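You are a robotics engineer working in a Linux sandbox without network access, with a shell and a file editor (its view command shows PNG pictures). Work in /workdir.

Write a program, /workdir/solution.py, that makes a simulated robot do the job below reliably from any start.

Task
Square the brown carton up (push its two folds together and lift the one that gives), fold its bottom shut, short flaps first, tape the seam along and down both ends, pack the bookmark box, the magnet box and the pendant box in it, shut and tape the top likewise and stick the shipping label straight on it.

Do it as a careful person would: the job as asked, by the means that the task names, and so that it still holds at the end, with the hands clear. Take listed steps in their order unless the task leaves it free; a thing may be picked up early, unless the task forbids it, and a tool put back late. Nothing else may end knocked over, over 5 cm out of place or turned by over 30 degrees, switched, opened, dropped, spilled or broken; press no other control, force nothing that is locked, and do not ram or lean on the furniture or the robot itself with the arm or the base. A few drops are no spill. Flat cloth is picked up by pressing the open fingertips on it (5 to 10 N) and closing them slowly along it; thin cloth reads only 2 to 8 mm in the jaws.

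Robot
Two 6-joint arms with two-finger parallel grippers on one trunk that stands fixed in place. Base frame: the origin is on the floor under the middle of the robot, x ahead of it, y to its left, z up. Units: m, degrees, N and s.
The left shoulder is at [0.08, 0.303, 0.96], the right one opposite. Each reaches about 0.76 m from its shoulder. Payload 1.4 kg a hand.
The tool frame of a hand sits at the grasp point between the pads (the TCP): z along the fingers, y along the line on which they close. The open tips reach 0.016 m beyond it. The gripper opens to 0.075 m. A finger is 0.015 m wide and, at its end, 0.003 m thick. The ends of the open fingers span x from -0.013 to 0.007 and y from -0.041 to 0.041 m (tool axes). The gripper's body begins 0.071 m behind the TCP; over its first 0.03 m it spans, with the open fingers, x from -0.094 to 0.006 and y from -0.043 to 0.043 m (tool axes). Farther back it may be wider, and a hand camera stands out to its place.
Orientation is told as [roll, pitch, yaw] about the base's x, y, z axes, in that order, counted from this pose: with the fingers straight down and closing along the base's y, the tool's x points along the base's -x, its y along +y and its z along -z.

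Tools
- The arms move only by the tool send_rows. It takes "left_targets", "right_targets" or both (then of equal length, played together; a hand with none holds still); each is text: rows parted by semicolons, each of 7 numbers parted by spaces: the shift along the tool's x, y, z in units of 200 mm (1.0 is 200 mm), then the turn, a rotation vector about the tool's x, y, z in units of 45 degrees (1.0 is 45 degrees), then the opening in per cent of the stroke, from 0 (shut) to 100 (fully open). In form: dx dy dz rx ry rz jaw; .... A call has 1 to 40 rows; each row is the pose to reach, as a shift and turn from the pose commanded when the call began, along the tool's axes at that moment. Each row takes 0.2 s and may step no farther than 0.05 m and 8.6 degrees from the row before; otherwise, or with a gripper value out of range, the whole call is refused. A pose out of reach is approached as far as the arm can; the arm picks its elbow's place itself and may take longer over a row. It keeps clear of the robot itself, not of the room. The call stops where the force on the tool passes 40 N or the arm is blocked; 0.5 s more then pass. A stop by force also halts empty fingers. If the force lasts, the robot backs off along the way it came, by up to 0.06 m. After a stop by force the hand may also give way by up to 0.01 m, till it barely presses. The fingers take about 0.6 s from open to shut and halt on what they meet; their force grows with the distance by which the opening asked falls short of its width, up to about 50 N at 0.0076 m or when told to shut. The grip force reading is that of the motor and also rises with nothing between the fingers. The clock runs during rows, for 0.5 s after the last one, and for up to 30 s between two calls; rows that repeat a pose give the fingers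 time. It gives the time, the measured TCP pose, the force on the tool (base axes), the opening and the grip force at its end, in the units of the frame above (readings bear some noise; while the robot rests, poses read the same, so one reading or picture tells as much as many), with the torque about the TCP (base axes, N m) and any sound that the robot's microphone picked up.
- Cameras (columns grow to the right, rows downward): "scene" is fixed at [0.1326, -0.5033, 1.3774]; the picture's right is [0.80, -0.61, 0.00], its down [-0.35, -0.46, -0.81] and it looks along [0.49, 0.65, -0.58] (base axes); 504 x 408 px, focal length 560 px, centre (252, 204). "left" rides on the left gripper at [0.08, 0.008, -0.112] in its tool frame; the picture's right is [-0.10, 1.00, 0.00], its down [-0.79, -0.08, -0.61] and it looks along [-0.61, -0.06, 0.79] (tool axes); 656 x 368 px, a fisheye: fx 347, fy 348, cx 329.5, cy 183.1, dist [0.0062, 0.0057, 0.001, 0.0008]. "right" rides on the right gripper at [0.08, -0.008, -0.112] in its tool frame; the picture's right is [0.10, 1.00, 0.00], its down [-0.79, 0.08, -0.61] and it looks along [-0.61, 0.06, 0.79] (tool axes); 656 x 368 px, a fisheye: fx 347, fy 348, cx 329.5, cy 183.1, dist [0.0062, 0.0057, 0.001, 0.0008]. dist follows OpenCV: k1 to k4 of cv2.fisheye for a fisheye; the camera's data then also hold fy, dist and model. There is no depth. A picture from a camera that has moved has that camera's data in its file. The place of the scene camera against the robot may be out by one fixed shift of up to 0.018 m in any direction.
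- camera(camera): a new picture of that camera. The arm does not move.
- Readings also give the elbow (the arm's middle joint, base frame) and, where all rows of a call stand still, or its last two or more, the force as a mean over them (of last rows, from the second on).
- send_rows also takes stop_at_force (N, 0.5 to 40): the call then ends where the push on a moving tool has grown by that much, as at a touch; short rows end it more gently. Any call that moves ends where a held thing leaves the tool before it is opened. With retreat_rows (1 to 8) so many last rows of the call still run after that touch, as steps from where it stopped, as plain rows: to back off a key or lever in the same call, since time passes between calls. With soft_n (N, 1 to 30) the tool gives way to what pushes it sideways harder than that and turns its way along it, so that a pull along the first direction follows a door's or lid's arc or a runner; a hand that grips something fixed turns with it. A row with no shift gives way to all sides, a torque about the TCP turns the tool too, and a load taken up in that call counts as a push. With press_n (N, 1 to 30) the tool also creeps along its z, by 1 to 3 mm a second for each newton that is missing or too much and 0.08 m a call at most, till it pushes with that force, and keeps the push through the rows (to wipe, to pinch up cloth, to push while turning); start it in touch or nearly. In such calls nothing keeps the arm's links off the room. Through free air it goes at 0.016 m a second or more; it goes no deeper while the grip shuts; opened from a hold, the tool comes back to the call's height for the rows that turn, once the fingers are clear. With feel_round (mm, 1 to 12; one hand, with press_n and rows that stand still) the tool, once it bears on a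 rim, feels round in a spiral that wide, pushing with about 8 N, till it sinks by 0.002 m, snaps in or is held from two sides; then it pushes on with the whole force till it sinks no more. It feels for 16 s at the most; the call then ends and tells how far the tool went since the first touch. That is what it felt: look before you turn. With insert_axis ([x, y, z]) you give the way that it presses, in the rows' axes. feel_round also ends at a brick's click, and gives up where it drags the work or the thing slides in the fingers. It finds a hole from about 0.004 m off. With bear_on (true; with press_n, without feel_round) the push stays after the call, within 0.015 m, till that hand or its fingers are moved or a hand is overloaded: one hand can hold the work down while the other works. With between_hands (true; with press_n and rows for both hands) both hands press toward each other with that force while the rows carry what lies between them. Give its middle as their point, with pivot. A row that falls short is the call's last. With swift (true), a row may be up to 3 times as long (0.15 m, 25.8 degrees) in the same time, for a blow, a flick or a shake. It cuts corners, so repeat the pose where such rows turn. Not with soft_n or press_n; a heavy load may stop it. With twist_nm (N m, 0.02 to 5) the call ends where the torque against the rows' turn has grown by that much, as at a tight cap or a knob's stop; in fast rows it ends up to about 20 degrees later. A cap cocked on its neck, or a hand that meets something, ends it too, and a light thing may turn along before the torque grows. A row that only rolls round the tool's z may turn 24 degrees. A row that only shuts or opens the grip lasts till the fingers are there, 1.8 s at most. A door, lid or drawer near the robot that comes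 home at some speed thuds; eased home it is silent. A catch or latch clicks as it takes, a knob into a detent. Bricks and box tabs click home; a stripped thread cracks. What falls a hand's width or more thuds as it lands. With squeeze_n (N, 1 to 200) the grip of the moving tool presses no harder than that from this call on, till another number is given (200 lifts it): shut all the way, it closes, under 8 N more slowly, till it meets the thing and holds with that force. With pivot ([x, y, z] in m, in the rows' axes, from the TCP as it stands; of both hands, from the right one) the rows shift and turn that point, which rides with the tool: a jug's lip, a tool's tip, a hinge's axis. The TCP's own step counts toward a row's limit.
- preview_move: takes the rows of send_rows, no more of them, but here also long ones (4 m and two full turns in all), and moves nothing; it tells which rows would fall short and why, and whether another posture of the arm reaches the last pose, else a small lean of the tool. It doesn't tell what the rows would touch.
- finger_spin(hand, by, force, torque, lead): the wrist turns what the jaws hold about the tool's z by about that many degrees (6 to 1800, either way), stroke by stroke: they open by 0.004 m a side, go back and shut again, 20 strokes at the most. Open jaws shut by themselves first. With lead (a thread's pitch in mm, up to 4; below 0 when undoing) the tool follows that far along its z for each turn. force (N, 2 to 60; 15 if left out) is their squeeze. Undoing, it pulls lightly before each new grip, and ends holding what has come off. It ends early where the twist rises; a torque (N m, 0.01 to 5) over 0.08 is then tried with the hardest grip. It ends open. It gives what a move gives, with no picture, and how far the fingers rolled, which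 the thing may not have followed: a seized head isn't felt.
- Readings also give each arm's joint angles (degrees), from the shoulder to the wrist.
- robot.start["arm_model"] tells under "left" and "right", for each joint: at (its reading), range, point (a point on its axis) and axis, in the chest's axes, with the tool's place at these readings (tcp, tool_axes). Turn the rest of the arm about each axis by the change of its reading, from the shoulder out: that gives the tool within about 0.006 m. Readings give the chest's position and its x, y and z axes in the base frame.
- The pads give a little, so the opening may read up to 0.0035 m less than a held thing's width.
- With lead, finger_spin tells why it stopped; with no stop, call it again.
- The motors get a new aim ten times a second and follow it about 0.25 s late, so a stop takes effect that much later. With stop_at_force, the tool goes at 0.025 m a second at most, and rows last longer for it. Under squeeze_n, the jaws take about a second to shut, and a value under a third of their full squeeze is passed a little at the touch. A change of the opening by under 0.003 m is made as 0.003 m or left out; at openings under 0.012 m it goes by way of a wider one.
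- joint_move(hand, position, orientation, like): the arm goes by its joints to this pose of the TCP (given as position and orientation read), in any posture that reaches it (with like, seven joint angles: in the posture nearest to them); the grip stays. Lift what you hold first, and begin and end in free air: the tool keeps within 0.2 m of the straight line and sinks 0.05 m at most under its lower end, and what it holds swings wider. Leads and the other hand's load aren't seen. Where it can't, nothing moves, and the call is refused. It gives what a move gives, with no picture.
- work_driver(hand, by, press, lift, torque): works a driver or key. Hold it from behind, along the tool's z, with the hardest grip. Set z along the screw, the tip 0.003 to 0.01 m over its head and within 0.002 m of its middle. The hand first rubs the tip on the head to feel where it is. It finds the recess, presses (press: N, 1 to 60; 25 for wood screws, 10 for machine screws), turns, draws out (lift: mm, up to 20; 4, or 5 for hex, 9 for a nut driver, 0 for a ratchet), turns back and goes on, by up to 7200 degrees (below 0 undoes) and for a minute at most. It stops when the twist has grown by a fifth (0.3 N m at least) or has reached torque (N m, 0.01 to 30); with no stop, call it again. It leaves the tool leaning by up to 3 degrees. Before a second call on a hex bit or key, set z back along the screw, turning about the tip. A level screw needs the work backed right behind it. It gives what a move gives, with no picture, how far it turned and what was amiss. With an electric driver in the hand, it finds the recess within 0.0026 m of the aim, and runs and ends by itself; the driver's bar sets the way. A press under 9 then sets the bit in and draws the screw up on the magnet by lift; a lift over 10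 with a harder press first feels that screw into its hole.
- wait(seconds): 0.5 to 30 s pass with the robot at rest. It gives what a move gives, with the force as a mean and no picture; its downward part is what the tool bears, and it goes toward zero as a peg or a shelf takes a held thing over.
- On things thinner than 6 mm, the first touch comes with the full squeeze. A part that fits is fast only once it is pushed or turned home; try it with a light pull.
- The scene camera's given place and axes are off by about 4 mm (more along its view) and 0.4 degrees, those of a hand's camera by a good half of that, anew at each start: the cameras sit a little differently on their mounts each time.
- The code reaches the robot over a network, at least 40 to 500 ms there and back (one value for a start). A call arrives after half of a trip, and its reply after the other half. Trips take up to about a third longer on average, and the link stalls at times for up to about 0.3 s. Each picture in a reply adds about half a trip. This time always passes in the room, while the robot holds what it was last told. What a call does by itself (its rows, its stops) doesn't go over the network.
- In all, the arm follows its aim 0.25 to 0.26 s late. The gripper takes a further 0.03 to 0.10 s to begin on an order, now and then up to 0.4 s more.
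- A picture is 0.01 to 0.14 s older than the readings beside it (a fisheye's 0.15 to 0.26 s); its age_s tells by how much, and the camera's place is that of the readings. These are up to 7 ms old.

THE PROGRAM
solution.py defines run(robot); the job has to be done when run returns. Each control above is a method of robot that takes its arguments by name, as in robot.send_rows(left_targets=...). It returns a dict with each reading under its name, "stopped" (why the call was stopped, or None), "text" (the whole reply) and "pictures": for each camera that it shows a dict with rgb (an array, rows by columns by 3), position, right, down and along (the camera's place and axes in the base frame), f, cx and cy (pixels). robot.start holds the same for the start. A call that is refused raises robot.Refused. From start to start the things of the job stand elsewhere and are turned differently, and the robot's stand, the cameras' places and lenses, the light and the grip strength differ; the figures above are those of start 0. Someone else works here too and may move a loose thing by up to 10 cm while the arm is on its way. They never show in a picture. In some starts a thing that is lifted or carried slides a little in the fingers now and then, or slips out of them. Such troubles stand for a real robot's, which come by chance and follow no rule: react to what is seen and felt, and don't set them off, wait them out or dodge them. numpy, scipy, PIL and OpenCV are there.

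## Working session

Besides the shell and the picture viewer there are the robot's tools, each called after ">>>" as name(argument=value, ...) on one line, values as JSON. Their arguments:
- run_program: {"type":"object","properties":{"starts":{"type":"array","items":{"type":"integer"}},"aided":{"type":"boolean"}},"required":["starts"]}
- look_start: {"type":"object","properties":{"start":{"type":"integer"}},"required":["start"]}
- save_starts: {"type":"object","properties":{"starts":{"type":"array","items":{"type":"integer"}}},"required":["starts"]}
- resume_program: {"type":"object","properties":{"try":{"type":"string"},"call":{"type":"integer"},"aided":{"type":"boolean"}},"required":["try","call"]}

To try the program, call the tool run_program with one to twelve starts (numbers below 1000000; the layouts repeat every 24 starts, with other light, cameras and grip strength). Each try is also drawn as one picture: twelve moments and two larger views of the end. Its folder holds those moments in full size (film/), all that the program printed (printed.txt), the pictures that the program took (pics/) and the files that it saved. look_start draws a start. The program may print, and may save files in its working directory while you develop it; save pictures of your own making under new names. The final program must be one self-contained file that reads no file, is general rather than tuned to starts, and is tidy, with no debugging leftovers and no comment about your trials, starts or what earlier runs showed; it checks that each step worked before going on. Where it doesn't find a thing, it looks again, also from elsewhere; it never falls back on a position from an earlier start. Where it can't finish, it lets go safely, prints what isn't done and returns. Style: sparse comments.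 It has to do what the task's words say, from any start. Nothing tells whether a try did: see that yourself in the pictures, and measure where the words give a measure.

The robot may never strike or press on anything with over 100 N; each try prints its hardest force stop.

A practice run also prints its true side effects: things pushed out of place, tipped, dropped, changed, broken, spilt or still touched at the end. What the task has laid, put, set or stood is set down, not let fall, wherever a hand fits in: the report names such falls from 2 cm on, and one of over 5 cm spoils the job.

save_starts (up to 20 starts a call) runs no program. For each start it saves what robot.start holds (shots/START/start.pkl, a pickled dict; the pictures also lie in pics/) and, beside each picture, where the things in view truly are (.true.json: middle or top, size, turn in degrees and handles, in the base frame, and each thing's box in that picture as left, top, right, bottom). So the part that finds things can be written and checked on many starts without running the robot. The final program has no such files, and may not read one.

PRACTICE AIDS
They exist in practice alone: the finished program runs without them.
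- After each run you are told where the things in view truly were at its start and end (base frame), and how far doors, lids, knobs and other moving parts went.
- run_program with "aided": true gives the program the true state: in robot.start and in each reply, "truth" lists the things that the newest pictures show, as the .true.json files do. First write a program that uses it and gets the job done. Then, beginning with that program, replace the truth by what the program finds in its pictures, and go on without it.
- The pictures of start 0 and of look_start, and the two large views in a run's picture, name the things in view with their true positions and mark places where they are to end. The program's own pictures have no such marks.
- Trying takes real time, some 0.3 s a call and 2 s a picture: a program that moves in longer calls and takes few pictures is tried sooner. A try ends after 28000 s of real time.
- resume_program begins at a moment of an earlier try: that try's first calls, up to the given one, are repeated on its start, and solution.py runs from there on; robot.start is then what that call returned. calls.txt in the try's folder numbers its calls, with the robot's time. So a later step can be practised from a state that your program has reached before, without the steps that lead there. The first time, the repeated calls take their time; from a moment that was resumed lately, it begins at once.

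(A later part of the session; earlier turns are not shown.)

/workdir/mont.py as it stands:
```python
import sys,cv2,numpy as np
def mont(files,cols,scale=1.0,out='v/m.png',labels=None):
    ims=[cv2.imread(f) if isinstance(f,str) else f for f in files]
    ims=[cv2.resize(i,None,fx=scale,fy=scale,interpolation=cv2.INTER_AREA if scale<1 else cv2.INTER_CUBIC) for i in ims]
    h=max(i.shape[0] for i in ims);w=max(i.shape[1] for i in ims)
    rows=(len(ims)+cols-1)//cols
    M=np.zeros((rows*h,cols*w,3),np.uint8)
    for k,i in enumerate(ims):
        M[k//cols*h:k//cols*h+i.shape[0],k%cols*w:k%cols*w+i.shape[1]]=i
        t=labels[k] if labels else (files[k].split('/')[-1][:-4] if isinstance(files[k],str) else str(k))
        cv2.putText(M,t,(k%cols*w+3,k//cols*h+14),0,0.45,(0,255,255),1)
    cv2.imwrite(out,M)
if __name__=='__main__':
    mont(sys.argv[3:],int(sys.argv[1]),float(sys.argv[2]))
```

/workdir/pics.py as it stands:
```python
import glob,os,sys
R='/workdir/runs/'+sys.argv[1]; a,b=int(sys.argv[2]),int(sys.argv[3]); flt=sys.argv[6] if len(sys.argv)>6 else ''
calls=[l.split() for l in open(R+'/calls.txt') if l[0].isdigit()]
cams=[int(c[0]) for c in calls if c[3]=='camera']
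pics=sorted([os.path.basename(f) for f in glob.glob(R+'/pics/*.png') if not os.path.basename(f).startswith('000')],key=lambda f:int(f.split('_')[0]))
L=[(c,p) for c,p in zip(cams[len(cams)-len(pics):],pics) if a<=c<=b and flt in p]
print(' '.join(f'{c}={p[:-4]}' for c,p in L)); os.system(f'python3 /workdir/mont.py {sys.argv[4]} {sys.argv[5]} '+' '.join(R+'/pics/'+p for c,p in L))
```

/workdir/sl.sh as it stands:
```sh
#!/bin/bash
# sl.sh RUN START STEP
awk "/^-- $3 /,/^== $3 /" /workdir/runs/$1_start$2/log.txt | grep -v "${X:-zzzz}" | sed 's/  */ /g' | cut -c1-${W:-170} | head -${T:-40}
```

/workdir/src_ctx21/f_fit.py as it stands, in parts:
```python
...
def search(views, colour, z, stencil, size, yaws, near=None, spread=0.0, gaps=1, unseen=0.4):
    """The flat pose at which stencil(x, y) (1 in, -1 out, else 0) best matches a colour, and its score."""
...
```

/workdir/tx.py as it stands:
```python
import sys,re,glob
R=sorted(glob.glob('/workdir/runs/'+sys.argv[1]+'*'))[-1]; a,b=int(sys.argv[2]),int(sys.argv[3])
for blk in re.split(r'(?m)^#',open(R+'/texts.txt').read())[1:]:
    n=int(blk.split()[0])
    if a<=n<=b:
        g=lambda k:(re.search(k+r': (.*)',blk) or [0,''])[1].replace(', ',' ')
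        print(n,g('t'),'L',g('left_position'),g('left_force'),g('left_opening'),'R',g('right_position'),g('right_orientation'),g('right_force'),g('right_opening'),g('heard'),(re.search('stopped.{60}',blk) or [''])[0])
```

```bash
cd /workdir && X="travel off" W=210 T=60 ./sl.sh 115 1102 6 | head -60
```

```text
-- 6 turning it over 10:32:23
 pitches [[25, 25, 25, 25, 25, 25, 25, 25], [25, 25, 25, 25, 25, 25, 25, 25]]
[#408 816s] squeezed | l p=[ 0.388 -0.108 0.872] e=[ 2. 10. -10.] F=[-2. 7. 0.7] o=0.0 | r p=[ 0.389 -0.351 0.865] e=[ 5. -11. -10.] F=[-1.2 -3.2 -0.3] o=0.0
 carton true-in-frame [ -6. 61. 145.] yaw 3.1 z-axis [ 0.28 0.07 -0.96] kb=90 kt=2 fb=90 lb=91 lW=87 rb=94 | b -26 -7 -1.0 | m -33 -2 -1.0 | p -32 -0 -1.0 | gun -27 6 -1.0
[#410 820s] top | l p=[ 0.461 -0.109 0.944] e=[ 2. 10. -8.] F=[-3.3 5.5 -0.2] o=0.0 | r p=[ 0.463 -0.351 0.936] e=[ 4. -11. -10.] F=[-1.5 -3.9 -0.1] o=0.0
 carton true-in-frame [ -2. 66. 127.] yaw -4.3 z-axis [ 0.54 -0.03 -0.84] kb=90 kt=7 fb=90 lb=91 lW=87 rb=93 | b -26 -7 -1.0 | m -33 -2 -1.0 | p -32 -0 -1.0 | gun -27 6 -1.0
[#412 822s] top | l p=[ 0.471 -0.108 0.896] e=[ 7. 11. -5.] F=[1.9 5.4 2.7] o=0.0 | r p=[ 0.466 -0.351 0.886] e=[ 4. -10. -8.] F=[-1.1 -5.4 2.6] o=0.0
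 fit right [-18.3 26.3 11.3 0. 0.1] 0.59
 fit left [ 10.8 43. -10.2 0. -1.4] 0.53
 tape right 0/0 
 tape left 0/15 [0.342 0.345 0.352 0.349]
 merit 76.46
 fit right [-20.9 37.2 11. 0. 0.2] 0.54
 fit left [13.5 54.9 -8.6 0. 0.4] 0.44
 tape right 0/0 
 tape left 0/15 [0.363 0.405 0.404 0.392]
 merit 76.13
 fit right [-18.1 26.2 11.3 -0. 0.3] 0.59
 fit left [ 10.6 43.3 -10. 0. -1.3] 0.54
 tape right 0/15 [0.357 0.349 0.348 0.357]
 tape left 0/15 [0.359 0.346 0.324 0.335]
 merit 76.72
 carton true-in-frame [ -0. 31. 128.] yaw -4.2 z-axis [ 0.5 -0.03 -0.86] kb=90 kt=2 fb=90 lb=90 lW=87 rb=93 | b -26 -7 -1.0 | m -33 -2 -1.0 | p -32 -0 -1.0 | gun -27 6 -1.0
 !#423 {'stopped in row 3 (right hand)': "the force on the tool changed by as much as was asked; the commanded pose now lies on the row's line, as far along as the tool got", 'stopped': "stopped in row 3 (ri
[#424 844s] feel | r p=[ 0.481 -0.252 0.973] e=[0. 0. 0.] F=[-1.8 -0.9 0.3] o=0.0
 fit right [-19.7 28.2 11. 0. -0.1] 0.51
 fit left [ 10. 42.1 -10.3 0. -1.3] 0.54
 tape right 0/0 
 tape left 0/15 [0.343 0.346 0.352 0.353]
 merit 76.35
 fit right [-22.6 38.9 10.7 -0. 0.1] 0.50
 fit left [12.3 54.8 -8.4 0. 0.4] 0.47
 tape right 0/0 
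 tape left 0/15 [0.349 0.4 0.401 0.413]
 merit 75.96
 carton true-in-frame [ 1. 31. 128.] yaw -3.9 z-axis [ 0.5 -0.02 -0.86] kb=90 kt=3 fb=90 lb=90 lW=87 rb=93 | b -26 -7 -1.0 | m -33 -2 -1.0 | p -32 -0 -1.0 | gun -27 6 -1.0
 fit left [19.2 17. -5.3 0. -0.2] 0.34
 fit left [19.2 17. -5.3 0. -0.2] 0.34
 fit left [ 11.7 -33.4 -16.4 0. 0.1] 0.34
 fit left [ 11.7 -33.4 -16.5 0. 0. ] 0.34
 fit scene [-1.2 19.2 1.6 0. -0. ] 0.78
 fit left [ 9.6 -52.2 -7.6 0. 0.1] 0.43
 fit left [ 9.3 -52.1 -7.6 0. 0.1] 0.41
 fit scene [-15.9 49.4 7.5 0. -0.1] 0.78
 fit scene [-15.9 49.4 7.5 0. -0.1] 0.78
 fit left [-23.7 -10.6 -0.8 0. -0.6] 0.30
 fit left [ -7.5 -32.7 -15.6 0. -0.3] 0.30
 fit scene [-0.1 -0.2 0. 0. -0.1] 0.78
 Failed the carton is not to be seen None [ 0.383 -0.468 0.984]
OUT OF REACH left [ 42. 56. 28. 62. 78. -71.]
OUT OF REACH left [ 42. 60. 16. 69. 78. -71.]
OUT OF REACH left [ 42. 59. 16. 70. 78. -71.]
OUT OF REACH left [ 43. 53. 24. 70. 79. -64.]
 fit left [21.3 -3.5 -7. 0. -0.1] 0.33
 fit left [21.3 -3.6 -7. 0. -0.1] 0.32
 fit left [ 8.7 -46. 7.1 0. -0.1] 0.31
 fit left [ -7.5 -19.3 66.5 0. -1. ] 0.53
 fit scene [52.8 31.1 16.5 0. -0. ] 0.52
 fit scene [ 27.2 -4.7 -73.4 0. -0.1] 0.88
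 fit left [ 13.3 -50.6 -2.2 0. -0.1] 0.41
```

```bash
cd /workdir && cat > su3.py <<'E'
import glob,re,numpy as np,sys
for f in sorted(glob.glob('runs/*_start*/log.txt')):
    if int(f[5:8])<int(sys.argv[1]): continue
    t=open(f).read()
    if '-- 6' not in t: continue
    b=t.split('-- 6',1)[1].split('-- 7')[0]
    z=[np.array(s.split(),float) for s in re.findall(r'z-axis \[(.*?)\]',b)]
    sq=re.search(r'squeezed \| l p=\[(.*?)\] e=\[(.*?)\].*r p=\[(.*?)\] e=\[(.*?)\]',b)
    print(f[5:-8], [int(np.degrees(np.arctan2(v[0],-v[2]))) for v in z][:8], sq and [' '.join(g.split()) for g in sq.groups()])
E
python3 su3.py 104; python3 pics.py 115_start1102 404 420 3 0.8
```

```text
104_start74 [-13, 0, -63, -90, -90] ['0.382 -0.007 0.874', '1. 9. -5.', '0.369 -0.253 0.869', '0. -8. -4.']
104_start75 [8, 0, -71, -90, -90] ['0.367 -0.017 0.871', '-3. 9. -9.', '0.364 -0.264 0.869', '2. -11. -4.']
104_start76 [-3, 0, -85, -90, -90] ['0.375 -0.017 0.873', '2. 8. -6.', '0.367 -0.262 0.869', '2. -9. -5.']
104_start77 [-4, 0, -76, -90, -90] ['0.379 -0.011 0.87', '-1. 7. -9.', '0.37 -0.256 0.868', '3. -11. -5.']
104_start80 [10, 0, -76, -90, -90] ['0.374 -0.007 0.876', '2. 7. -4.', '0.379 -0.251 0.869', '5. -10. -5.']
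104_start91 [-5, 0, -71, -90, -90] ['0.377 -0.016 0.873', '0. 9. -6.', '0.366 -0.261 0.869', '3. -9. -4.']
104_start92 [-2, 0, -76, -90, -90] ['0.374 -0.018 0.873', '-2. 8. -6.', '0.364 -0.262 0.871', '1. -8. -3.']
104_start93 [-8, 0, -64, -90, -90] ['0.378 -0.011 0.872', '-1. 11. -7.', '0.367 -0.256 0.87', '2. -6. -3.']
107_start1008 [-4, 0, -81, -90, -90] ['0.38 -0.011 0.871', '-2. 13. -8.', '0.379 -0.256 0.869', '3. -6. -4.']
107_start1009 [0, 0, -69, -90, -90] ['0.383 -0.009 0.871', '-2. 14. -8.', '0.375 -0.258 0.87', '2. -8. -4.']
107_start1013 [-5, 0, -81, -90, -90] ['0.369 -0.022 0.872', '1. 7. -8.', '0.372 -0.267 0.867', '4. -12. -7.']
107_start1017 [2, 0, -82, -90, -90] ['0.404 -0.029 0.873', '2. 9. -6.', '0.402 -0.275 0.868', '3. -11. -6.']
107_start102 [-15, 0, -64, -90, -90] ['0.433 0.024 0.872', '5. 5. -4.', '0.408 -0.221 0.87', '-1. -11. -4.']
107_start1025 [13, 0, -68, -90, -90] ['0.382 -0.005 0.872', '-0. 11. -7.', '0.38 -0.252 0.868', '3. -9. -5.']
107_start1026 [18, 0, -60, -90, -90] ['0.396 -0.012 0.874', '3. 6. -3.', '0.376 -0.255 0.868', '1. -9. -5.']
107_start1029 [-12, 0, -89, -90, -90] ['0.38 -0.011 0.872', '-3. 12. -7.', '0.383 -0.257 0.869', '4. -7. -4.']
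109_start1010 [5, 0, -83, -90, -90] ['0.377 -0.014 0.872', '-1. 10. -7.', '0.372 -0.26 0.869', '4. -9. -5.']
109_start1011 [1, 0, -73, -90, -90] ['0.368 -0.017 0.872', '0. 10. -7.', '0.355 -0.263 0.868', '3. -9. -5.']
109_start1012 [18, 0, -70, -90, -90] ['0.379 -0.01 0.87', '-2. 12. -8.', '0.373 -0.256 0.869', '1. -7. -5.']
109_start1016 [-5, 0, -76, -90, -90] ['0.37 -0.011 0.871', '-4. 9. -8.', '0.369 -0.256 0.867', '4. -9. -7.']
109_start1017 [5, 0, -79, -90, -90] ['0.404 -0.02 0.871', '-0. 10. -8.', '0.404 -0.266 0.868', '4. -10. -5.']
109_start1023 [0, 0, -65, -90, -90] ['0.373 -0.014 0.871', '-0. 9. -8.', '0.364 -0.257 0.87', '3. -7. -3.']
109_start1027 [-2, 0, -66, -90, -90] ['0.38 -0.016 0.873', '2. 8. -5.', '0.358 -0.26 0.867', '2. -8. -6.']
109_start1028 [-3, 0, -79, -90, -90] ['0.376 -0.013 0.871', '-0. 9. -8.', '0.366 -0.258 0.869', '2. -8. -4.']
109_start1031 [-13, 0, -63, -90, -90] ['0.37 -0.01 0.872', '-0. 9. -7.', '0.367 -0.253 0.869', '3. -7. -4.']
111_start1041 [5, 0, -71, -90, -90] ['0.431 -0.017 0.873', '1. 8. -5.', '0.42 -0.26 0.868', '2. -8. -5.']
111_start1049 [-1, 0, -71, -90, -90] ['0.377 -0.016 0.87', '-1. 10. -9.', '0.373 -0.262 0.869', '5. -9. -5.']
112_start1030 [0, 0, 0, -87, -95, -90, -90] ['0.379 -0.106 0.873', '-0. 11. -10.', '0.401 -0.348 0.868', '6. -10. -6.']
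112_start1050 [-2, 1, 0, -77, -96, -90, -90] ['0.383 -0.018 0.871', '1. 8. -7.', '0.366 -0.259 0.869', '3. -6. -4.']
115_start1018 [5, -1, 0, -87, -91, -90, -90] ['0.373 -0.015 0.87', '-1. 9. -8.', '0.358 -0.26 0.868', '2. -8. -5.']
115_start1019 [-5, -4, 0, -88, -96, -90, -90] ['0.377 -0.005 0.87', '1. 10. -8.', '0.355 -0.251 0.868', '2. -8. -5.']
115_start1020 [-4, 1, 0, -74, -96, -90, -90] ['0.378 -0.021 0.871', '-0. 8. -8.', '0.366 -0.266 0.868', '2. -9. -5.']
115_start1021 [0, 0, 0, -71, -94, -90, -90] ['0.378 -0.036 0.871', '0. 9. -8.', '0.366 -0.279 0.869', '2. -7. -4.']
115_start1022 [-4, 1, 0, -73, -95, -90, -90] ['0.365 -0.012 0.871', '1. 10. -8.', '0.35 -0.258 0.869', '2. -8. -5.']
115_start1102 [16, 32, 30, 30, 30] ['0.388 -0.108 0.872', '2. 10. -10.', '0.389 -0.351 0.865', '5. -11. -10.']
404=445_right 405=446_scene 410=451_scene 412=453_scene 417=458_right 420=461_left
```

View /workdir/v/m.png

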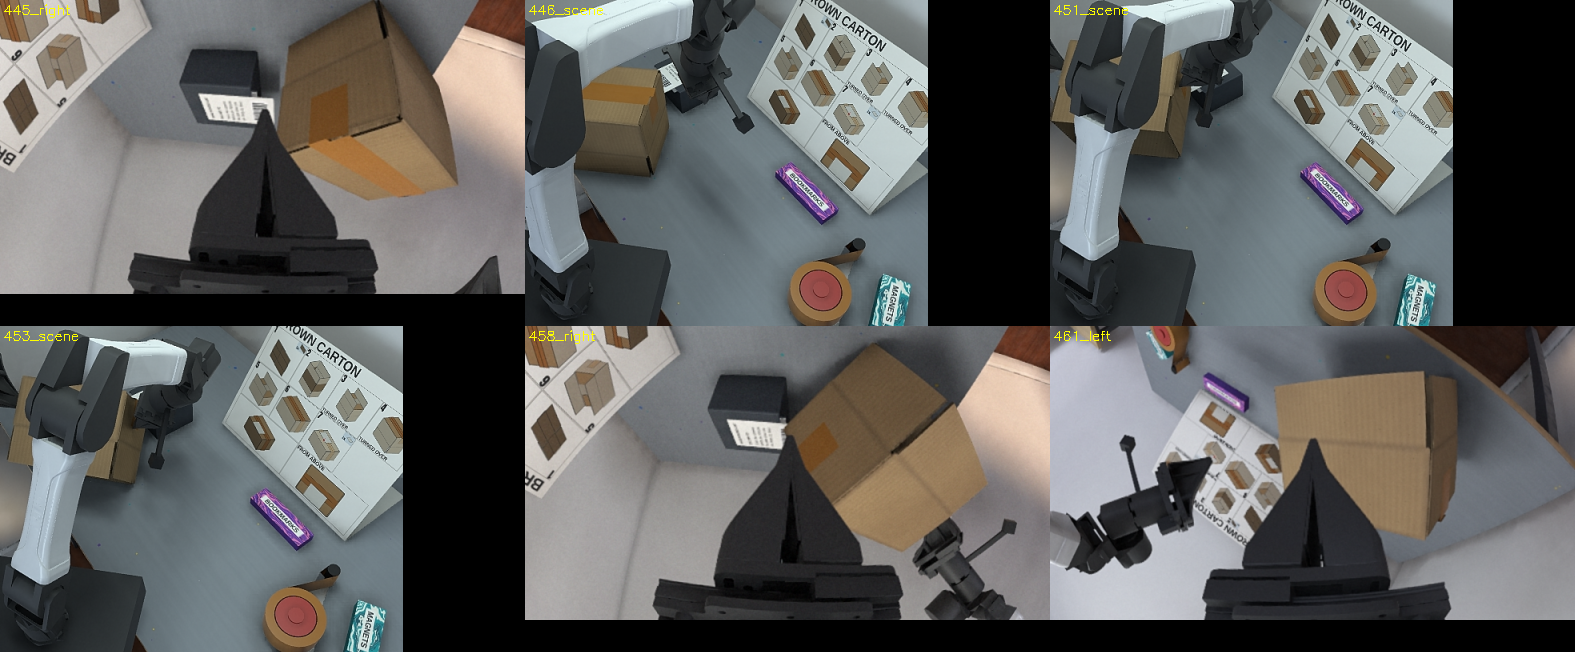

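```bash
cd /workdir && X="travel off\| fit " W=260 T=50 ./sl.sh 115 1126 5 | head -50; grep -n "FEEDER_TOP =\|FEEDER_BALLS =" -A2 src/*.py; grep -n "def blocks" -A 16 src/j_place.py; grep -n "def beside" -A 6 src/*.py; grep -n "def first_good" -A 14 src/*.py
```

```text
-- 5 taping its bottom 10:31:16
 true lat -1 (mine -2) tilt 92 (mine 90.3) handle lat -9 (mine -3) low 124
 roll [133. -1. 127.] [1.658 1.849 0.8 ] 
 roll [117. 0. 129.] [ 3.836 -2.12 0.2 ] rip
 roll [115. 2. 129.] [5.931 0.916 1.3 ] 
 roll [111. -2. 146.] [ 4.392 -0.337 -0.4 ] 
 true lat -7 (mine -2) tilt 92 (mine 89.6) handle lat -15 (mine -0) low 132
 roll [134. 3. 128.] [-0.231 -0.993 0.9 ] 
 roll [114. -1. 127.] [7.934 0.953 1.5 ] 
 roll [113. -1. 128.] [6.737 1.091 1.4 ] 
 roll [109. -2. 146.] [ 5.219 0.538 -1.3 ] 
 true lat -24 (mine -2) tilt 92 (mine 89.8) handle lat -32 (mine -1) low 132
 roll [131. -2. 126.] [-0.574 -2.383 0.2 ] 
 roll [116. 1. 128.] [6.472 2.2 0.8 ] 
 roll [115. 2. 127.] [6.44 1.2 1.5 ] 
 roll [109. -1. 147.] [ 4.71 0.253 -1.1 ] 
 true lat 7 (mine -1) tilt 92 (mine 89.9) handle lat -1 (mine -0) low 133
 roll [133. 1. 127.] [0.559 1.884 0.3 ] 
 roll [113. -1. 127.] [ 3.576 -0.812 -0.3 ] 
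 roll [111. 0. 129.] [5.525 0.728 0.6 ] 
 roll [106. -2. 146.] [ 6.006 0.113 -1.4 ] 
 true lat -40 (mine -2) tilt 92 (mine 89.9) handle lat -48 (mine -1) low 132
 roll [132. -1. 128.] [-0.768 -2.177 0.8 ] 
 roll [112. -0. 128.] [4.207 0.169 1. ] 
 roll [109. 2. 130.] [6.078 2.412 1.6 ] 
 roll [104. -1. 149.] [ 4.513 0.36 -1.1 ] 
 true lat 17 (mine -1) tilt 92 (mine 90.2) handle lat 8 (mine -1) low 134
 true lat 17 (mine -1) tilt 92 (mine 90.2) handle lat 8 (mine -1) low 134
 !#517 {'heard': 'snap'}
 roll [136. 3. 282.] [-0.55 -1.584 -1.6 ] snap
 taped False kb=53 fb=53 lb=92 lW=88 rb=94
 !#520 {'heard': 'thud', 'stopped in row 6 (right hand)': 'the held thing left the tool; the commanded pose is now the measured one', 'stopped': 'stopped in row 6 (right hand): the held thing left the tool; 
 SLIPPED the right hand has lost its load gun [ 0.467 -0.51 1.141]
 gun NONE (408 -488 100) [0.9 0. ] [ 540. 4031.] [0.73 0.85]
 gun NONE (490 -436 92) [ 0. -1.] [ 112. 1387.] [0. 0.64]
 gun NONE (409 -490 98) [0.9 0. ] [ 651. 5584.] [0.57 0.81]
 gun NONE (628 -506 57) [0. 1.] [740. 0.] [0.73 0. ]
 gun NONE (501 -544 126) [1. 0.] [ 313. 4677.] [0.67 0.7 ]
 gun NONE (501 -544 126) [1. 0.] [ 313. 4677.] [0.67 0.7 ]
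 !#535 {'the right forearm leant on something, up to 4 N': ''}
 gun NONE (501 -544 126) [1. 0.] [ 313. 4677.] [0.67 0.7 ]
 gun NONE (501 -544 126) [1. 0.] [ 313. 4677.] [0.67 0.7 ]
 gun NONE (501 -544 126) [1. 0.] [ 313. 4677.] [0.67 0.7 ]
 gun NONE (501 -544 126) [1. 0.] [ 313. 4677.] [0.67 0.7 ]
 gun NONE (501 -544 126) [1. 0.] [ 313. 4677.] [0.67 0.7 ]
 gun NONE (501 -544 126) [1. 0.] [ 313. 4677.] [0.67 0.7 ]
 gun NONE (501 -544 126) [1. 0.] [ 313. 4677.] [0.67 0.7 ]
 Failed the tape gun is not to be seen None [-0.113 -0.725 0.907]
 gun NONE (470 -603 75) [-0.9 0. ] [ 401. 1470.] [0.74 0.79]
 gun NONE (502 -635 38) [ 0. -1.] [624. 957.] [0.72 0.66]
src/g_things.py:6:LABEL_HALF, FEEDER_TOP = vec(0.057, 0.038), 0.075
src/g_things.py-7-HALF_L, HALF_W = 0.1135, 0.0785
src/g_things.py-8-FOLD_A, FOLD_B, FLAP_END = -0.11, 0.26, 0.126
--
src/i_poses.py:212:FEEDER_BALLS = np.array([(x, y, 0.04, 0.02) for x in np.linspace(-0.035, 0.066, 5) for y in (-0.039, 0, 0.039)])
src/i_poses.py-213-
src/i_poses.py-214-
67:    def blocks(self, *skip):
68-        out = BODY + [Block(self.spot(0.4, self.wall + 0.5), (1.0, 0.5, 1.0)),
69-                      Block(self.edge @ pose((self.back, 0, 0), rot(EY, 20)) @ pose((0.2, 0, 0.1)), (0.2, 0.32, 0.25))]
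70-        out += [lying(T, BOXES[name][1]) for name, T in self.boxes.items() if name not in skip]
71-        if self.gun is not None and "gun" not in skip:
72-            out += gun_blocks(self.gun)
73-        if self.label is not None and "label" not in skip:
74-            out += [lying(self.label @ pose((0.026, 0, 0)), (0.12, 0.118, FEEDER_TOP)), Block(up(self.label, FEEDER_TOP), (*LABEL_HALF, 0))]
75-        if self.carton is not None and "carton" not in skip:
76-            out.append(Block(self.carton @ pose(self.bulk[0]), self.bulk[1]))
77-        return out
78-
79-    def on_table(self, points):
80-        """How far the points stay behind the table's front edge."""
81-        return float(apply(inv(self.edge), points[..., :3])[..., 0].min())
82-
83-    def slack(self, hand, poses, blocks, jaw=0.0, partner=None):
src/j_place.py:18:def beside(balls, blocks):
src/j_place.py-19-    return min([1.0] + [float((b.distance(balls[:, :3]) - balls[:, 3]).min()) for b in blocks])
src/j_place.py-20-
src/j_place.py-21-
src/j_place.py-22-def footprint(C, hand, T):
src/j_place.py-23-    """The room, lined up with the frame C, that a hand at T takes near the table."""
src/j_place.py-24-    balls = placed(inv(C), np.vstack([arm_balls(hand, T, 0), placed(T, tip_balls(0))]))
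src/j_place.py:30:def first_good(options, score, enough):
src/j_place.py-31-    """The first option that scores enough, else the best; and its score."""
src/j_place.py-32-    best = (None, -1.0)
src/j_place.py-33-    for option in options:
src/j_place.py-34-        value = score(option)
src/j_place.py-35-        if value > best[1]:
src/j_place.py-36-            best = (option, value)
src/j_place.py-37-        if value >= enough:
src/j_place.py-38-            break
src/j_place.py-39-    return best
src/j_place.py-40-
src/j_place.py-41-
src/j_place.py-42-class Place:
src/j_place.py-43-    """What stands where, how to look at it, and free travel between it."""
src/j_place.py-44-
```

```bash
cd /workdir && cat src/l_gun.py
```

```text
# ---------------------------------------------------------------- the tape gun

GUN_JAW = 0.05
END, TAIL = HALF_L + 0.008, 0.052


class Gun(Boxes):
    def gun_spot(self, keep_out):
        """A place and a turn in which the gun can be set down with one grasp and taken with the other."""
        blocks, home = self.blocks("gun"), flat_pose(*self.gun_home[:2, 3], self.facing)
        spots = [home @ flat_pose(x, y, yaw, 0) for x in np.arange(-0.2, 0.081, 0.02)
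                 for y in np.arange(-0.12, 0.061, 0.02) for yaw in range(40, 111, 7)]

        def score(G):
            balls, moved = placed(G, GUN_BALLS), np.abs(apply(inv(home), G[:3, 3]))
            holds = [up(G @ grasp, z) for grasp in (TURNING, WORKING) for z in (0, 0.08)]
            need = min(room("right", *holds) * 0.002, beside(balls, blocks + keep_out), self.on_table(balls[6:]) - 0.029, 0.022)
            return need - moved @ (0.01, 0.03, 0)

        G, value = first_good(spots, score, 1)
        if value < 0:
            raise Failed("there is no room to turn the tape gun")
        return G

    def locate_gun(self, H):
        self.gun = self.inspect(find_gun, self.gun, "tape gun", "right", H, apply(self.gun, (-0.04, -0.01, 0.045)), STROKE,
                                apply(self.gun, np.vstack(GUN_RED)))

    def can_grasp(self, G, grasp):
        return G[2, 2] > 0.9 and self.slack("right", [G @ grasp, up(G @ grasp, 0.06)], self.blocks("gun"), GUN_JAW) > 0.004

    def take_gun(self, grasp):
        """Tells whether the gun is in the hand, which then stands a little above its place."""
        rig = self.rig
        self.locate_gun(self.gun @ grasp)
        G = self.gun
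        if not self.can_grasp(G, grasp):
            return False
        self.travel("right", up(G @ grasp, 0.06), jaw=GUN_JAW)
        if not rig.move(right=up(G @ grasp, 0.002), speed=0.05, hold=1, options=GENTLY):
            if 0.017 < rig.grip("right", 200) < 0.026:
                self.gun, self.carried = None, ("right", "gun", G, grasp)
                rig.look("right")  # DEBUG
                self.load["right"] = placed(inv(grasp), GUN_BALLS)
                rig.move(right=[bearing_gun(up(G, z), grasp) for z in (0.003, 0.04)], speed=0.05, hold=1)
                return True
        rig.release("right", GUN_JAW)
        rig.move(right=up(G @ grasp, 0.08))
        return False

    def put_gun(self, G):
        rig, grasp = self.rig, self.carried[-1]
        self.travel("right", bearing_gun(up(G, 0.04), grasp))
        rig.move(right=[bearing_gun(up(G, 0.002), grasp), up(G @ grasp, 0.002)], speed=0.04, hold=1)
        rig.release("right", GUN_JAW)
        self.gun, self.load["right"], self.carried = G, None, None
        rig.move(right=up(rig.cmd["right"], 0.08))

    def turn_gun(self, G):
        """Bring the gun to this pose on the table, in stages if no one grasp does it, and see that it lies there."""
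        def stage(now):
            turn = wrap(heading(now[:3, 0]) - heading(G[:3, 0]))
            holds = [grasp for grasp in GUN_GRASPS if self.can_grasp(now, grasp)]
            goals = [G @ flat_pose(0, 0, turn * s, 0) for s in (0, 0.25, 0.5, 0.75)]
            return next(((goal, grasp) for goal in goals for grasp in holds if self.can_grasp(goal, grasp)), None)

        def handy(S, share=1.0, turns=(0,)):
            there, now, goal = (self.leftward(T[:3, 3]) for T in (S, self.gun, G))
            return (self.on_table(S[:3, 3]) > 0.08 and there > min(now, goal) - 0.01 and stage(S)
                    and all(stage(blend(self.gun, S, share) @ flat_pose(0, 0, a, 0)) for a in turns))

        for _ in range(10):
            if self.gun[2, 2] < 0.9:
                self.locate_gun(by_handle(self.gun_turned, 0, 1, 0))
                if self.gun[2, 2] < -0.9:
                    self.right_gun()
                elif self.gun[2, 2] < 0.9 and not self.draw_gun_in():
                    self.tip_gun()
                continue
            off, plan = gap(self.gun, G), stage(self.gun)
            if off[0] < 0.02 and off[1] < 7:
                return
            if plan is None:
                self.drag_gun(lambda S: handy(S, 0.65, (-12, 12)), lambda S: gap(S, G)[0] < off[0] - 0.08, handy)
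            elif self.take_gun(plan[1]):
                self.put_gun(plan[0])
                self.locate_gun(self.gun @ plan[1])
        raise Failed("the tape gun cannot be moved")

    def drag_gun(self, *tests):
        face = OVERTURNED if self.gun[2, 2] < 0 else np.eye(4)
        before, balls = self.gun @ face, placed(face, GUN_BALLS)
        plan = next(filter(None, (self.drag_plan(before, HUB, balls, self.blocks("gun"), test) for test in tests)), None)
        if plan is None:
            raise Failed("the tape gun lies out of reach")
        hand, press, goal = plan
        self.locate_gun(before @ press)
        if np.all(np.less(gap(before, self.gun @ face), (0.02, 20))):
            self.drag(self.gun @ face, goal, {hand: press}, 11)
            self.gun = goal @ face
            self.locate_gun(goal @ press)

    def plan_righting(self):
        """The hand's poses for lifting the overturned gun and for laying it down, and the place for that."""
        G, blocks, middle = self.gun, self.blocks("gun"), apply(self.station, (0.3, -0.05, 0))
        goals = [flat_pose(*middle[:2] + (x, y), yaw) for yaw in sorted(range(-120, 240, 30), key=lambda yaw: abs(yaw - 50))
                 for x in (0.1, 0.05, 0.15, 0) for y in (0, -0.05, 0.05, -0.1)]
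        goals = [S for S in goals if min(beside(placed(S, GUN_BALLS), blocks), self.on_table(placed(S, GUN_BALLS[6:])) - 0.03) > 0.02]

        def fits(way):
            return self.slack("right", [up(T, z) for T in way for z in (0, 0.04)], blocks, GUN_JAW) > 0.006

        tilts = (0, 25, -25, 50, -50)
        for turn, pull, low, high, side in itertools.product((0, -35, 35, -70, 70), (0, 0.5, 1), tilts, tilts, (1, -1)):
            A, B = by_handle(G, 0, side, low), by_handle(G @ flat_pose(0, 0, turn, 0), 90, side, high)
            B[:2, 3] = A[:2, 3] + pull * (middle - A[:3, 3])[:2]
            rising = [A, up(blend(A, B, 0.4), 0.08), B]
            for S, last in itertools.product(goals, (0, 25, -25)) if fits(rising) else ():
                sinking = [by_handle(S, angle, -side, tilt) for angle, tilt in np.linspace((60, 30 - high), (0, last), 5)]
                if fits(sinking):
                    print("   righting", err(G, None), err(S, None), pull, low, high, side, last)  # DEBUG
                    return rising, sinking, S
        return None

    def right_gun(self):
        """Lift the overturned gun loosely by its handle's end, so that it swings nose down, and lay it on its other side."""
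        plan, far = self.plan_righting(), gap(self.gun @ OVERTURNED, self.posture("right"))[0]
        if plan is None:
            return self.drag_gun(lambda S: self.on_table(S[:3, 3]) > 0.08 and gap(S, self.posture("right"))[0] < far - 0.04)
        rig, (rising, sinking, goal) = self.rig, plan
        self.travel("right", up(rising[0], 0.05), jaw=GUN_JAW)
        if not rig.move(right=rising[0], speed=0.05, hold=1, options=GENTLY) and 0.017 < rig.grip("right", 9) < 0.026:
            grasp = inv(upended(goal, 60)) @ sinking[0]
            self.gun, self.carried, self.load["right"] = None, ("right", "gun", goal, grasp), placed(inv(grasp), GUN_BALLS)
            rig.move(right=rising[1:] + [up(rising[-1], 0.04)], speed=0.05, hold=5)
            rig.grip("right", 200)
            self.travel("right", bearing_gun(up(upended(goal, 60), 0.04), grasp))
            rig.move(right=sinking[0], speed=0.04)
            rig.grip("right", 9)
            rig.move(right=sinking[1:], speed=0.05, hold=1)
            self.gun, self.carried, self.load["right"] = goal, None, None
        rig.release("right", GUN_JAW)
        rig.move(right=up(rig.cmd["right"], 0.05))
        self.locate_gun(rig.cmd["right"])

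    def draw_gun_in(self):
        """If the gun stands on its edge near the table's rim, take it across its roll and draw it in; tells whether it did."""
        rig, G, blocks = self.rig, self.gun, self.blocks("gun")
        hub = apply(G, (*HUB[:2], 0.029))
        shift = apply(self.edge, np.maximum(apply(inv(self.edge), hub), (0.18, -0.47, 0))) - hub
        holds = [tip_at(hub, aim(-EZ, side * np.cross(EZ, G[:3, 2])) @ rot(EY, tilt)) for tilt in (0, 25, -25, 45, -45) for side in (1, -1)]
        T, value = first_good(holds, lambda T: self.slack("right", [up(T, 0.07), T, shifted(T, shift)], blocks, STROKE), 0.015)
        if norm(shift) < 0.06 or value < 0 or beside(placed(shifted(G, shift), GUN_BALLS), blocks) < 0:
            return False
        self.travel("right", up(T, 0.07), jaw=STROKE)
        if not rig.move(right=T, speed=0.04, hold=1, options=GENTLY) and rig.grip("right", 12) > 0.04:
            self.gun, self.carried = None, ("right", "gun", G, inv(G) @ T)
            rig.move(right=shifted(T, shift), speed=0.04)
            self.gun, self.carried = shifted(G, shift), None
        rig.release("right", STROKE)
        rig.move(right=up(rig.cmd["right"], 0.07), speed=0.05)
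        return True

    def tip_gun(self):
        """Lay the gun that stands on its edge onto its plate, or onto its hub if only that side is free."""
        G, blocks = self.gun, self.blocks("gun")

        def way(side, hand, bearing, tilt, face):
            point, push = apply(G, (*HUB[:2], 0.029 + 0.024 * side)) + EZ * 0.04, -side * G[:3, 2]
            R = pressing(point, bearing, tilt, face)[:3, :3]
            keys = ((-0.03, 0.05), (-0.03, -0.02), (-0.014, -0.02), (0.035, 0.015), (0.08, 0.015), (0.08, 0.05))
            return [tip_at(point + push * s + EZ * z, R) for s, z in keys]

        def score(option):
            fallen = placed(G, GUN_BALLS) * (1, 1, 0, 1) + (*(-0.07 * option[0] * G[:2, 2]), TABLE + 0.029, 0)
            poses = way(*option)
            return min(beside(fallen, blocks) + 0.01, self.on_table(fallen[6:]), self.slack(option[1], poses, blocks),
                       self.slack(option[1], poses[:2], gun_blocks(G)))

        option, value = first_good(list(itertools.product((1, -1), ("right", "left"), range(0, 360, 30), (10, 35, 55), (1, -1))), score, 0.01)
        print("   tipping", option, value)  # DEBUG
        if value < -0.02:
            raise Failed("the tape gun stands out of reach")
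        hand, poses = option[1], way(*option)
        self.rest(other(hand))
        self.travel(hand, poses[0], jaw=0.0)
        self.rig.move(speed=0.04, **{hand: poses[1:]})
        self.gun = self.hunt(find_gun, "tape gun", apply(poses[-2], TIP) - EZ * 0.06)

    def hold_gun(self):
        for _ in range(4):
            if not self.can_grasp(self.gun, WORKING):
                self.turn_gun(self.gun_turned)
            if self.take_gun(WORKING):
                return
        raise Failed("the tape gun cannot be taken")

    def steadying_for(self, C, deck):
        """The gun's lean for the left end wall, and two poses for the left hand clear of it: one waiting, one holding."""
        sweeps, blocks = {}, self.blocks("carton")
        for lean in (56, 62, 68, 74, 80, 86):
            guns = [rolling(C, a, deck + z, lean) for a, z in ((-0.1, 0.012), (-0.13, 0), (-0.125, -TAIL), (-0.14, -TAIL))]
            body = np.vstack([placed(G, GUN_BALLS) for G in guns])
            if min(self.slack("right", [G @ WORKING for G in guns], blocks, 0.022), beside(body, blocks)) > 0.006:
                sweeps[lean] = np.vstack([body] + [arm_balls("right", self.rig.corrected("right", G @ WORKING, -1), 0.022) for G in guns])
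        if not sweeps:
            raise Failed("the tape gun does not reach the carton's left end")
        top, dice = [Block(up(C, deck / 2), (0.114, 0.079, deck / 2))], np.random.default_rng(0)
        low, high = vec(-0.06, -0.055, -70, 35, -120), vec(0.05, -0.03, 20, 80, 60)

        def score(style):
            poses = [steadying(C, deck + z, style) for z in (0, 0.025)]
            worst = min(room("left", *poses) * 0.001 - 0.01, beside(arm_balls("left", poses[0], 0), top) - 0.004)
            if worst < 0:
                return worst - 0.1, 0
            balls = arm_balls("left", self.rig.corrected("left", up(poses[0], 0.01), -1), 0)
            return max((min(apart(balls, sweep), 0.05) - 0.0003 * abs(lean - 68), lean) for lean, sweep in sweeps.items())

        style = max(dice.uniform(low, high, (200, 5)), key=score)
        best = score(style)
        for size in np.geomspace(0.1, 0.02, 150):
            trial = np.clip(style + (high - low) * dice.normal(0, size, 5), low, high)
            style, best = max((style, best), (trial, score(trial)), key=lambda pair: pair[1])
        print("   steadying", best, style)  # DEBUG
        if best[0] < 0.003:
            raise Failed("the left hand cannot steady the carton")
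        leaving = [arm_balls("right", taping(C, *key), 0.022) for key in tearing_off(deck, best[1])]
        waits = [self.posture("left", a, b, 85, 55) for a in (10, 0, -8, -15, -25, -35) for b in (-10, -25)]
        aside = first_good(waits, lambda T: self.slack("left", [T], blocks, partner=np.vstack(leaving + [sweeps[best[1]]])), 0.04)[0]
        print("   aside", solve_arm("left", aside)[0][:2], self.slack("left", [aside], blocks, partner=np.vstack(leaving + [sweeps[best[1]]])))  # DEBUG
        return best[1], aside, style

    def roller(self):
        return apply(inv(self.carton) @ self.rig.at["right"] @ inv(WORKING), ROLLER)

    def roll(self, *keys):
        """Lead the gun through keys of taping(); tells whether that ran out tape in one piece."""
        rig, rig.heard = self.rig, ""
        stop = rig.move(right=[taping(self.carton, *key) for key in keys], speed=0.04, turn=20, hold=1)
        print("     roll", (self.roller() * 1000).round(), (rig.force("right") + EZ * 4.7) @ self.carton[:3, :3], rig.heard)  # DEBUG
        return not stop and "rip" in rig.heard and "snap" not in rig.heard

    def meet_wall(self, along, height, lean, force):
        """Press the roller on an end wall; returns where it meets it."""
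        for _ in range(3):
            self.roll((along, height, lean, force, 0 if along > 0 else 180))
            before, along = along, self.roller()[0]
            if abs(along - before) < 0.004:
                break
        return along

    def first_half(self, deck, C):
        """Up the right end wall and along the seam, while the left hand keeps the flaps down."""
        rig, axle = self.rig, deck + 0.012
        self.travel("right", taping(C, END + 0.04, deck - TAIL + 0.01, 0))
        self.travel("left", astride(C, deck + 0.08), jaw=STROKE)
        self.snapshot("left")  # DEBUG
        rig.move(left=astride(C, deck + 0.02), speed=0.05)
        rig.move(left=[astride(C, deck + 0.005), astride(C, deck, 13 + 5 * stretch(C, "left"))], speed=0.04, hold=1, jaw=0.044)
        self.snapshot("left"); self.rig.look("right"); print("    ", true_roller(self))  # DEBUG
        for across in (-0.007, -0.023, 0.009, -0.037, 0.023):
            self.carton = C @ pose((0, across, 0))
            self.roll((END + 0.012, deck - TAIL, 0))
            wall = self.meet_wall(END, deck - TAIL, 0, 6)
            good = self.roll((wall, deck - 0.03, 0, 6.5, 0)) or rig.heard.endswith("rip")
            print("    ", true_roller(self))  # DEBUG
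            if good:
                break
        self.carton = C @ pose((wall - END, across, 0))
        good = good and self.roll((END, deck - 0.005, 0, 6, 0), (END - 0.002, axle + 0.002, 0, 4.5, 15), (0.1, axle + 0.002, 0, 5, 70))
        if good and self.roller()[0] > 0.104:
            self.roll((0.106, axle + 0.016, 0), (0.098, axle + 0.012, 0), (0.098, axle, 0, 5))
        good = (good and self.roller()[0] < 0.105 and self.roll((0.09, axle, 0, 9), (0.01, axle, 0, 10))
                and abs(self.roller()[2] - axle + 0.004) < 0.016)
        print("    ", true_roller(self))  # DEBUG
        if not good:
            along, _, height = self.roller()
            self.roll((along + 0.012, height + 0.005, 0), (along + 0.02, deck + 0.1, 0))
        rig.move(left=[astride(C, deck + 0.005), astride(C, deck + 0.05, along=-0.11)], speed=0.08)
        return good

    def second_half(self, deck, C):
        """On along the seam and down the left end wall, where the left hand steadies the carton."""
        rig, axle = self.rig, deck + 0.012
        C = C @ pose(EX * min(0, (inv(C) @ self.carton)[0, 3] + 0.004))
        lean, aside, style = self.steadying_for(C, deck)
        self.bulk = ((0, 0, deck / 2), (HALF_L, HALF_W, deck / 2))
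        self.travel("left", aside, jaw=0.0)
        good = self.roll((-0.04, axle, lean * 0.15, 9), (-0.075, axle, lean * 0.5, 8), (-0.09, axle, lean, 7))
        if good:
            level = min(deck, self.roller()[2] - 0.008)
            self.travel("left", steadying(C, deck + 0.025, style))
            rig.move(left=[steadying(C, deck + 0.002, style), steadying(C, deck, style, 12)], speed=0.04, hold=1)
            for wide in (0.008, 0.018):
                self.roll((-0.11, axle, lean, 6), (-END - wide, level + 0.007, lean, 4), (-END - wide / 2, level - 0.013, lean, 2, 180))
                wall = self.meet_wall(-END, level - 0.017, lean, 5)
                if self.roller()[2] < level - 0.003:
                    break
            good = self.roller()[2] < level - 0.003 and self.roll((wall, level - TAIL, lean, 5.5, 180))
            self.roll((wall - 0.016, self.roller()[2], lean))
            rig.move(left=[steadying(C, deck + 0.002, style), steadying(C, deck + 0.018, style)], speed=0.06)
            self.travel("left", aside)
        self.roll((-0.138, max(self.roller()[2], deck - 0.01), lean), *tearing_off(deck, lean))
        return good

    def tape(self, form):
        """One strip from wall to wall, torn off as the gun leaves; the carton takes the form only if that is whole."""
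        self.hold_gun()
        C, deck = self.carton, form.height
        self.measure("left")
        if gap(C, self.carton)[0] < 0.02 and gap(C, self.carton)[1] < 7:
            self.carton = C
            good = self.first_half(deck, C) and self.second_half(deck, C)
            self.rig.look("scene"); print("   taped", good, angles())  # DEBUG
            self.set_carton(self.carton, form if good else AJAR[form])
        self.put_gun(self.gun_turned)
```

```bash
cd /workdir && python3 pics.py 115_start1126 485 524 3 0.9; python3 tx.py 115_start1126 493 499 | cut -c1-420; grep -h -B1 -A4 "true lat" runs/115_start1102/log.txt | head -24
```

```text
488=529_left 489=530_right 490=531_scene 495=536_scene 500=541_scene 505=546_scene 510=551_scene 515=556_scene 516=557_scene 519=560_scene
493 866.9 L [0.4435 -0.1405 0.9342] [-0.7 0.1 16.6] 0.0439 R [0.4528 -0.3706 1.0737] [-143.9 -85.1 147.3] [1.1 -5.9 -3.4] 0.0218  
494 868.5 L [0.4438 -0.1405 0.9345] [-0.5 -0.6 18.0] 0.0439 R [0.4511 -0.3677 1.0905] [-142.2 -86.0 145.7] [-0.2 -4.4 -5.1] 0.0218  
496 871.0 L [0.4439 -0.1401 0.9336] [-0.3 0.8 15.9] 0.0439 R [0.4377 -0.39 1.073] [-140.3 -84.8 142.9] [-1.0 0.2 -3.8] 0.0218  
497 873.0 L [0.444 -0.1404 0.9341] [0.7 0.9 16.9] 0.0439 R [0.4352 -0.3733 1.0713] [-147.9 -85.7 152.0] [1.2 -7.9 -3.2] 0.0218  
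498 874.2 L [0.444 -0.1405 0.9342] [-0.4 1.1 18.1] 0.0439 R [0.4341 -0.3685 1.0729] [-139.9 -85.0 143.3] [1.3 -6.7 -3.3] 0.0218  
499 875.8 L [0.444 -0.1407 0.9345] [-1.2 0.9 17.9] 0.0439 R [0.434 -0.3663 1.0905] [-142.2 -85.8 145.5] [0.7 -5.2 -6.0] 0.0218  
      fit left [ 4.2 -0.7  1.   0.  -1.3] 0.83
     true lat 4 (mine -0) tilt 91 (mine 89.7) handle lat -1 (mine 1) low 125
     roll [134.   0. 127.] [0.978 1.218 0.5  ] 
     roll [116.   3. 128.] [5.983 1.009 2.6  ] 
     roll [115.   3. 128.] [6.383 1.017 0.   ] 
     roll [113.   3. 147.] [ 6.094  0.411 -0.6  ] rip
     true lat 3 (mine 3) tilt 92 (mine 90.1) handle lat -5 (mine 2) low 134
     roll [117. -11. 176.] [4.196 0.277 0.6  ] rip
     roll [100.   1. 189.] [-0.002  0.1    6.3  ] rip
   !#361 {'heard': 'rip, rip'}
     roll [ 17.   2. 188.] [ 2.114 -0.762 10.2  ] rip, rip
     true lat -2 (mine 2) tilt 92 (mine 89.8) handle lat -11 (mine 2) low 178
   steadying (0.024340440582143068, 80) [ -0.03   -0.051 -27.989  52.854 -36.031]
   aside [ 45. -25.] 0.04294345451025016
   !#365 {'heard': 'rip, rip, rip'}
     roll [-87.  -1. 192.] [ 2.434 -1.856  8.7  ] rip, rip, riprip
```

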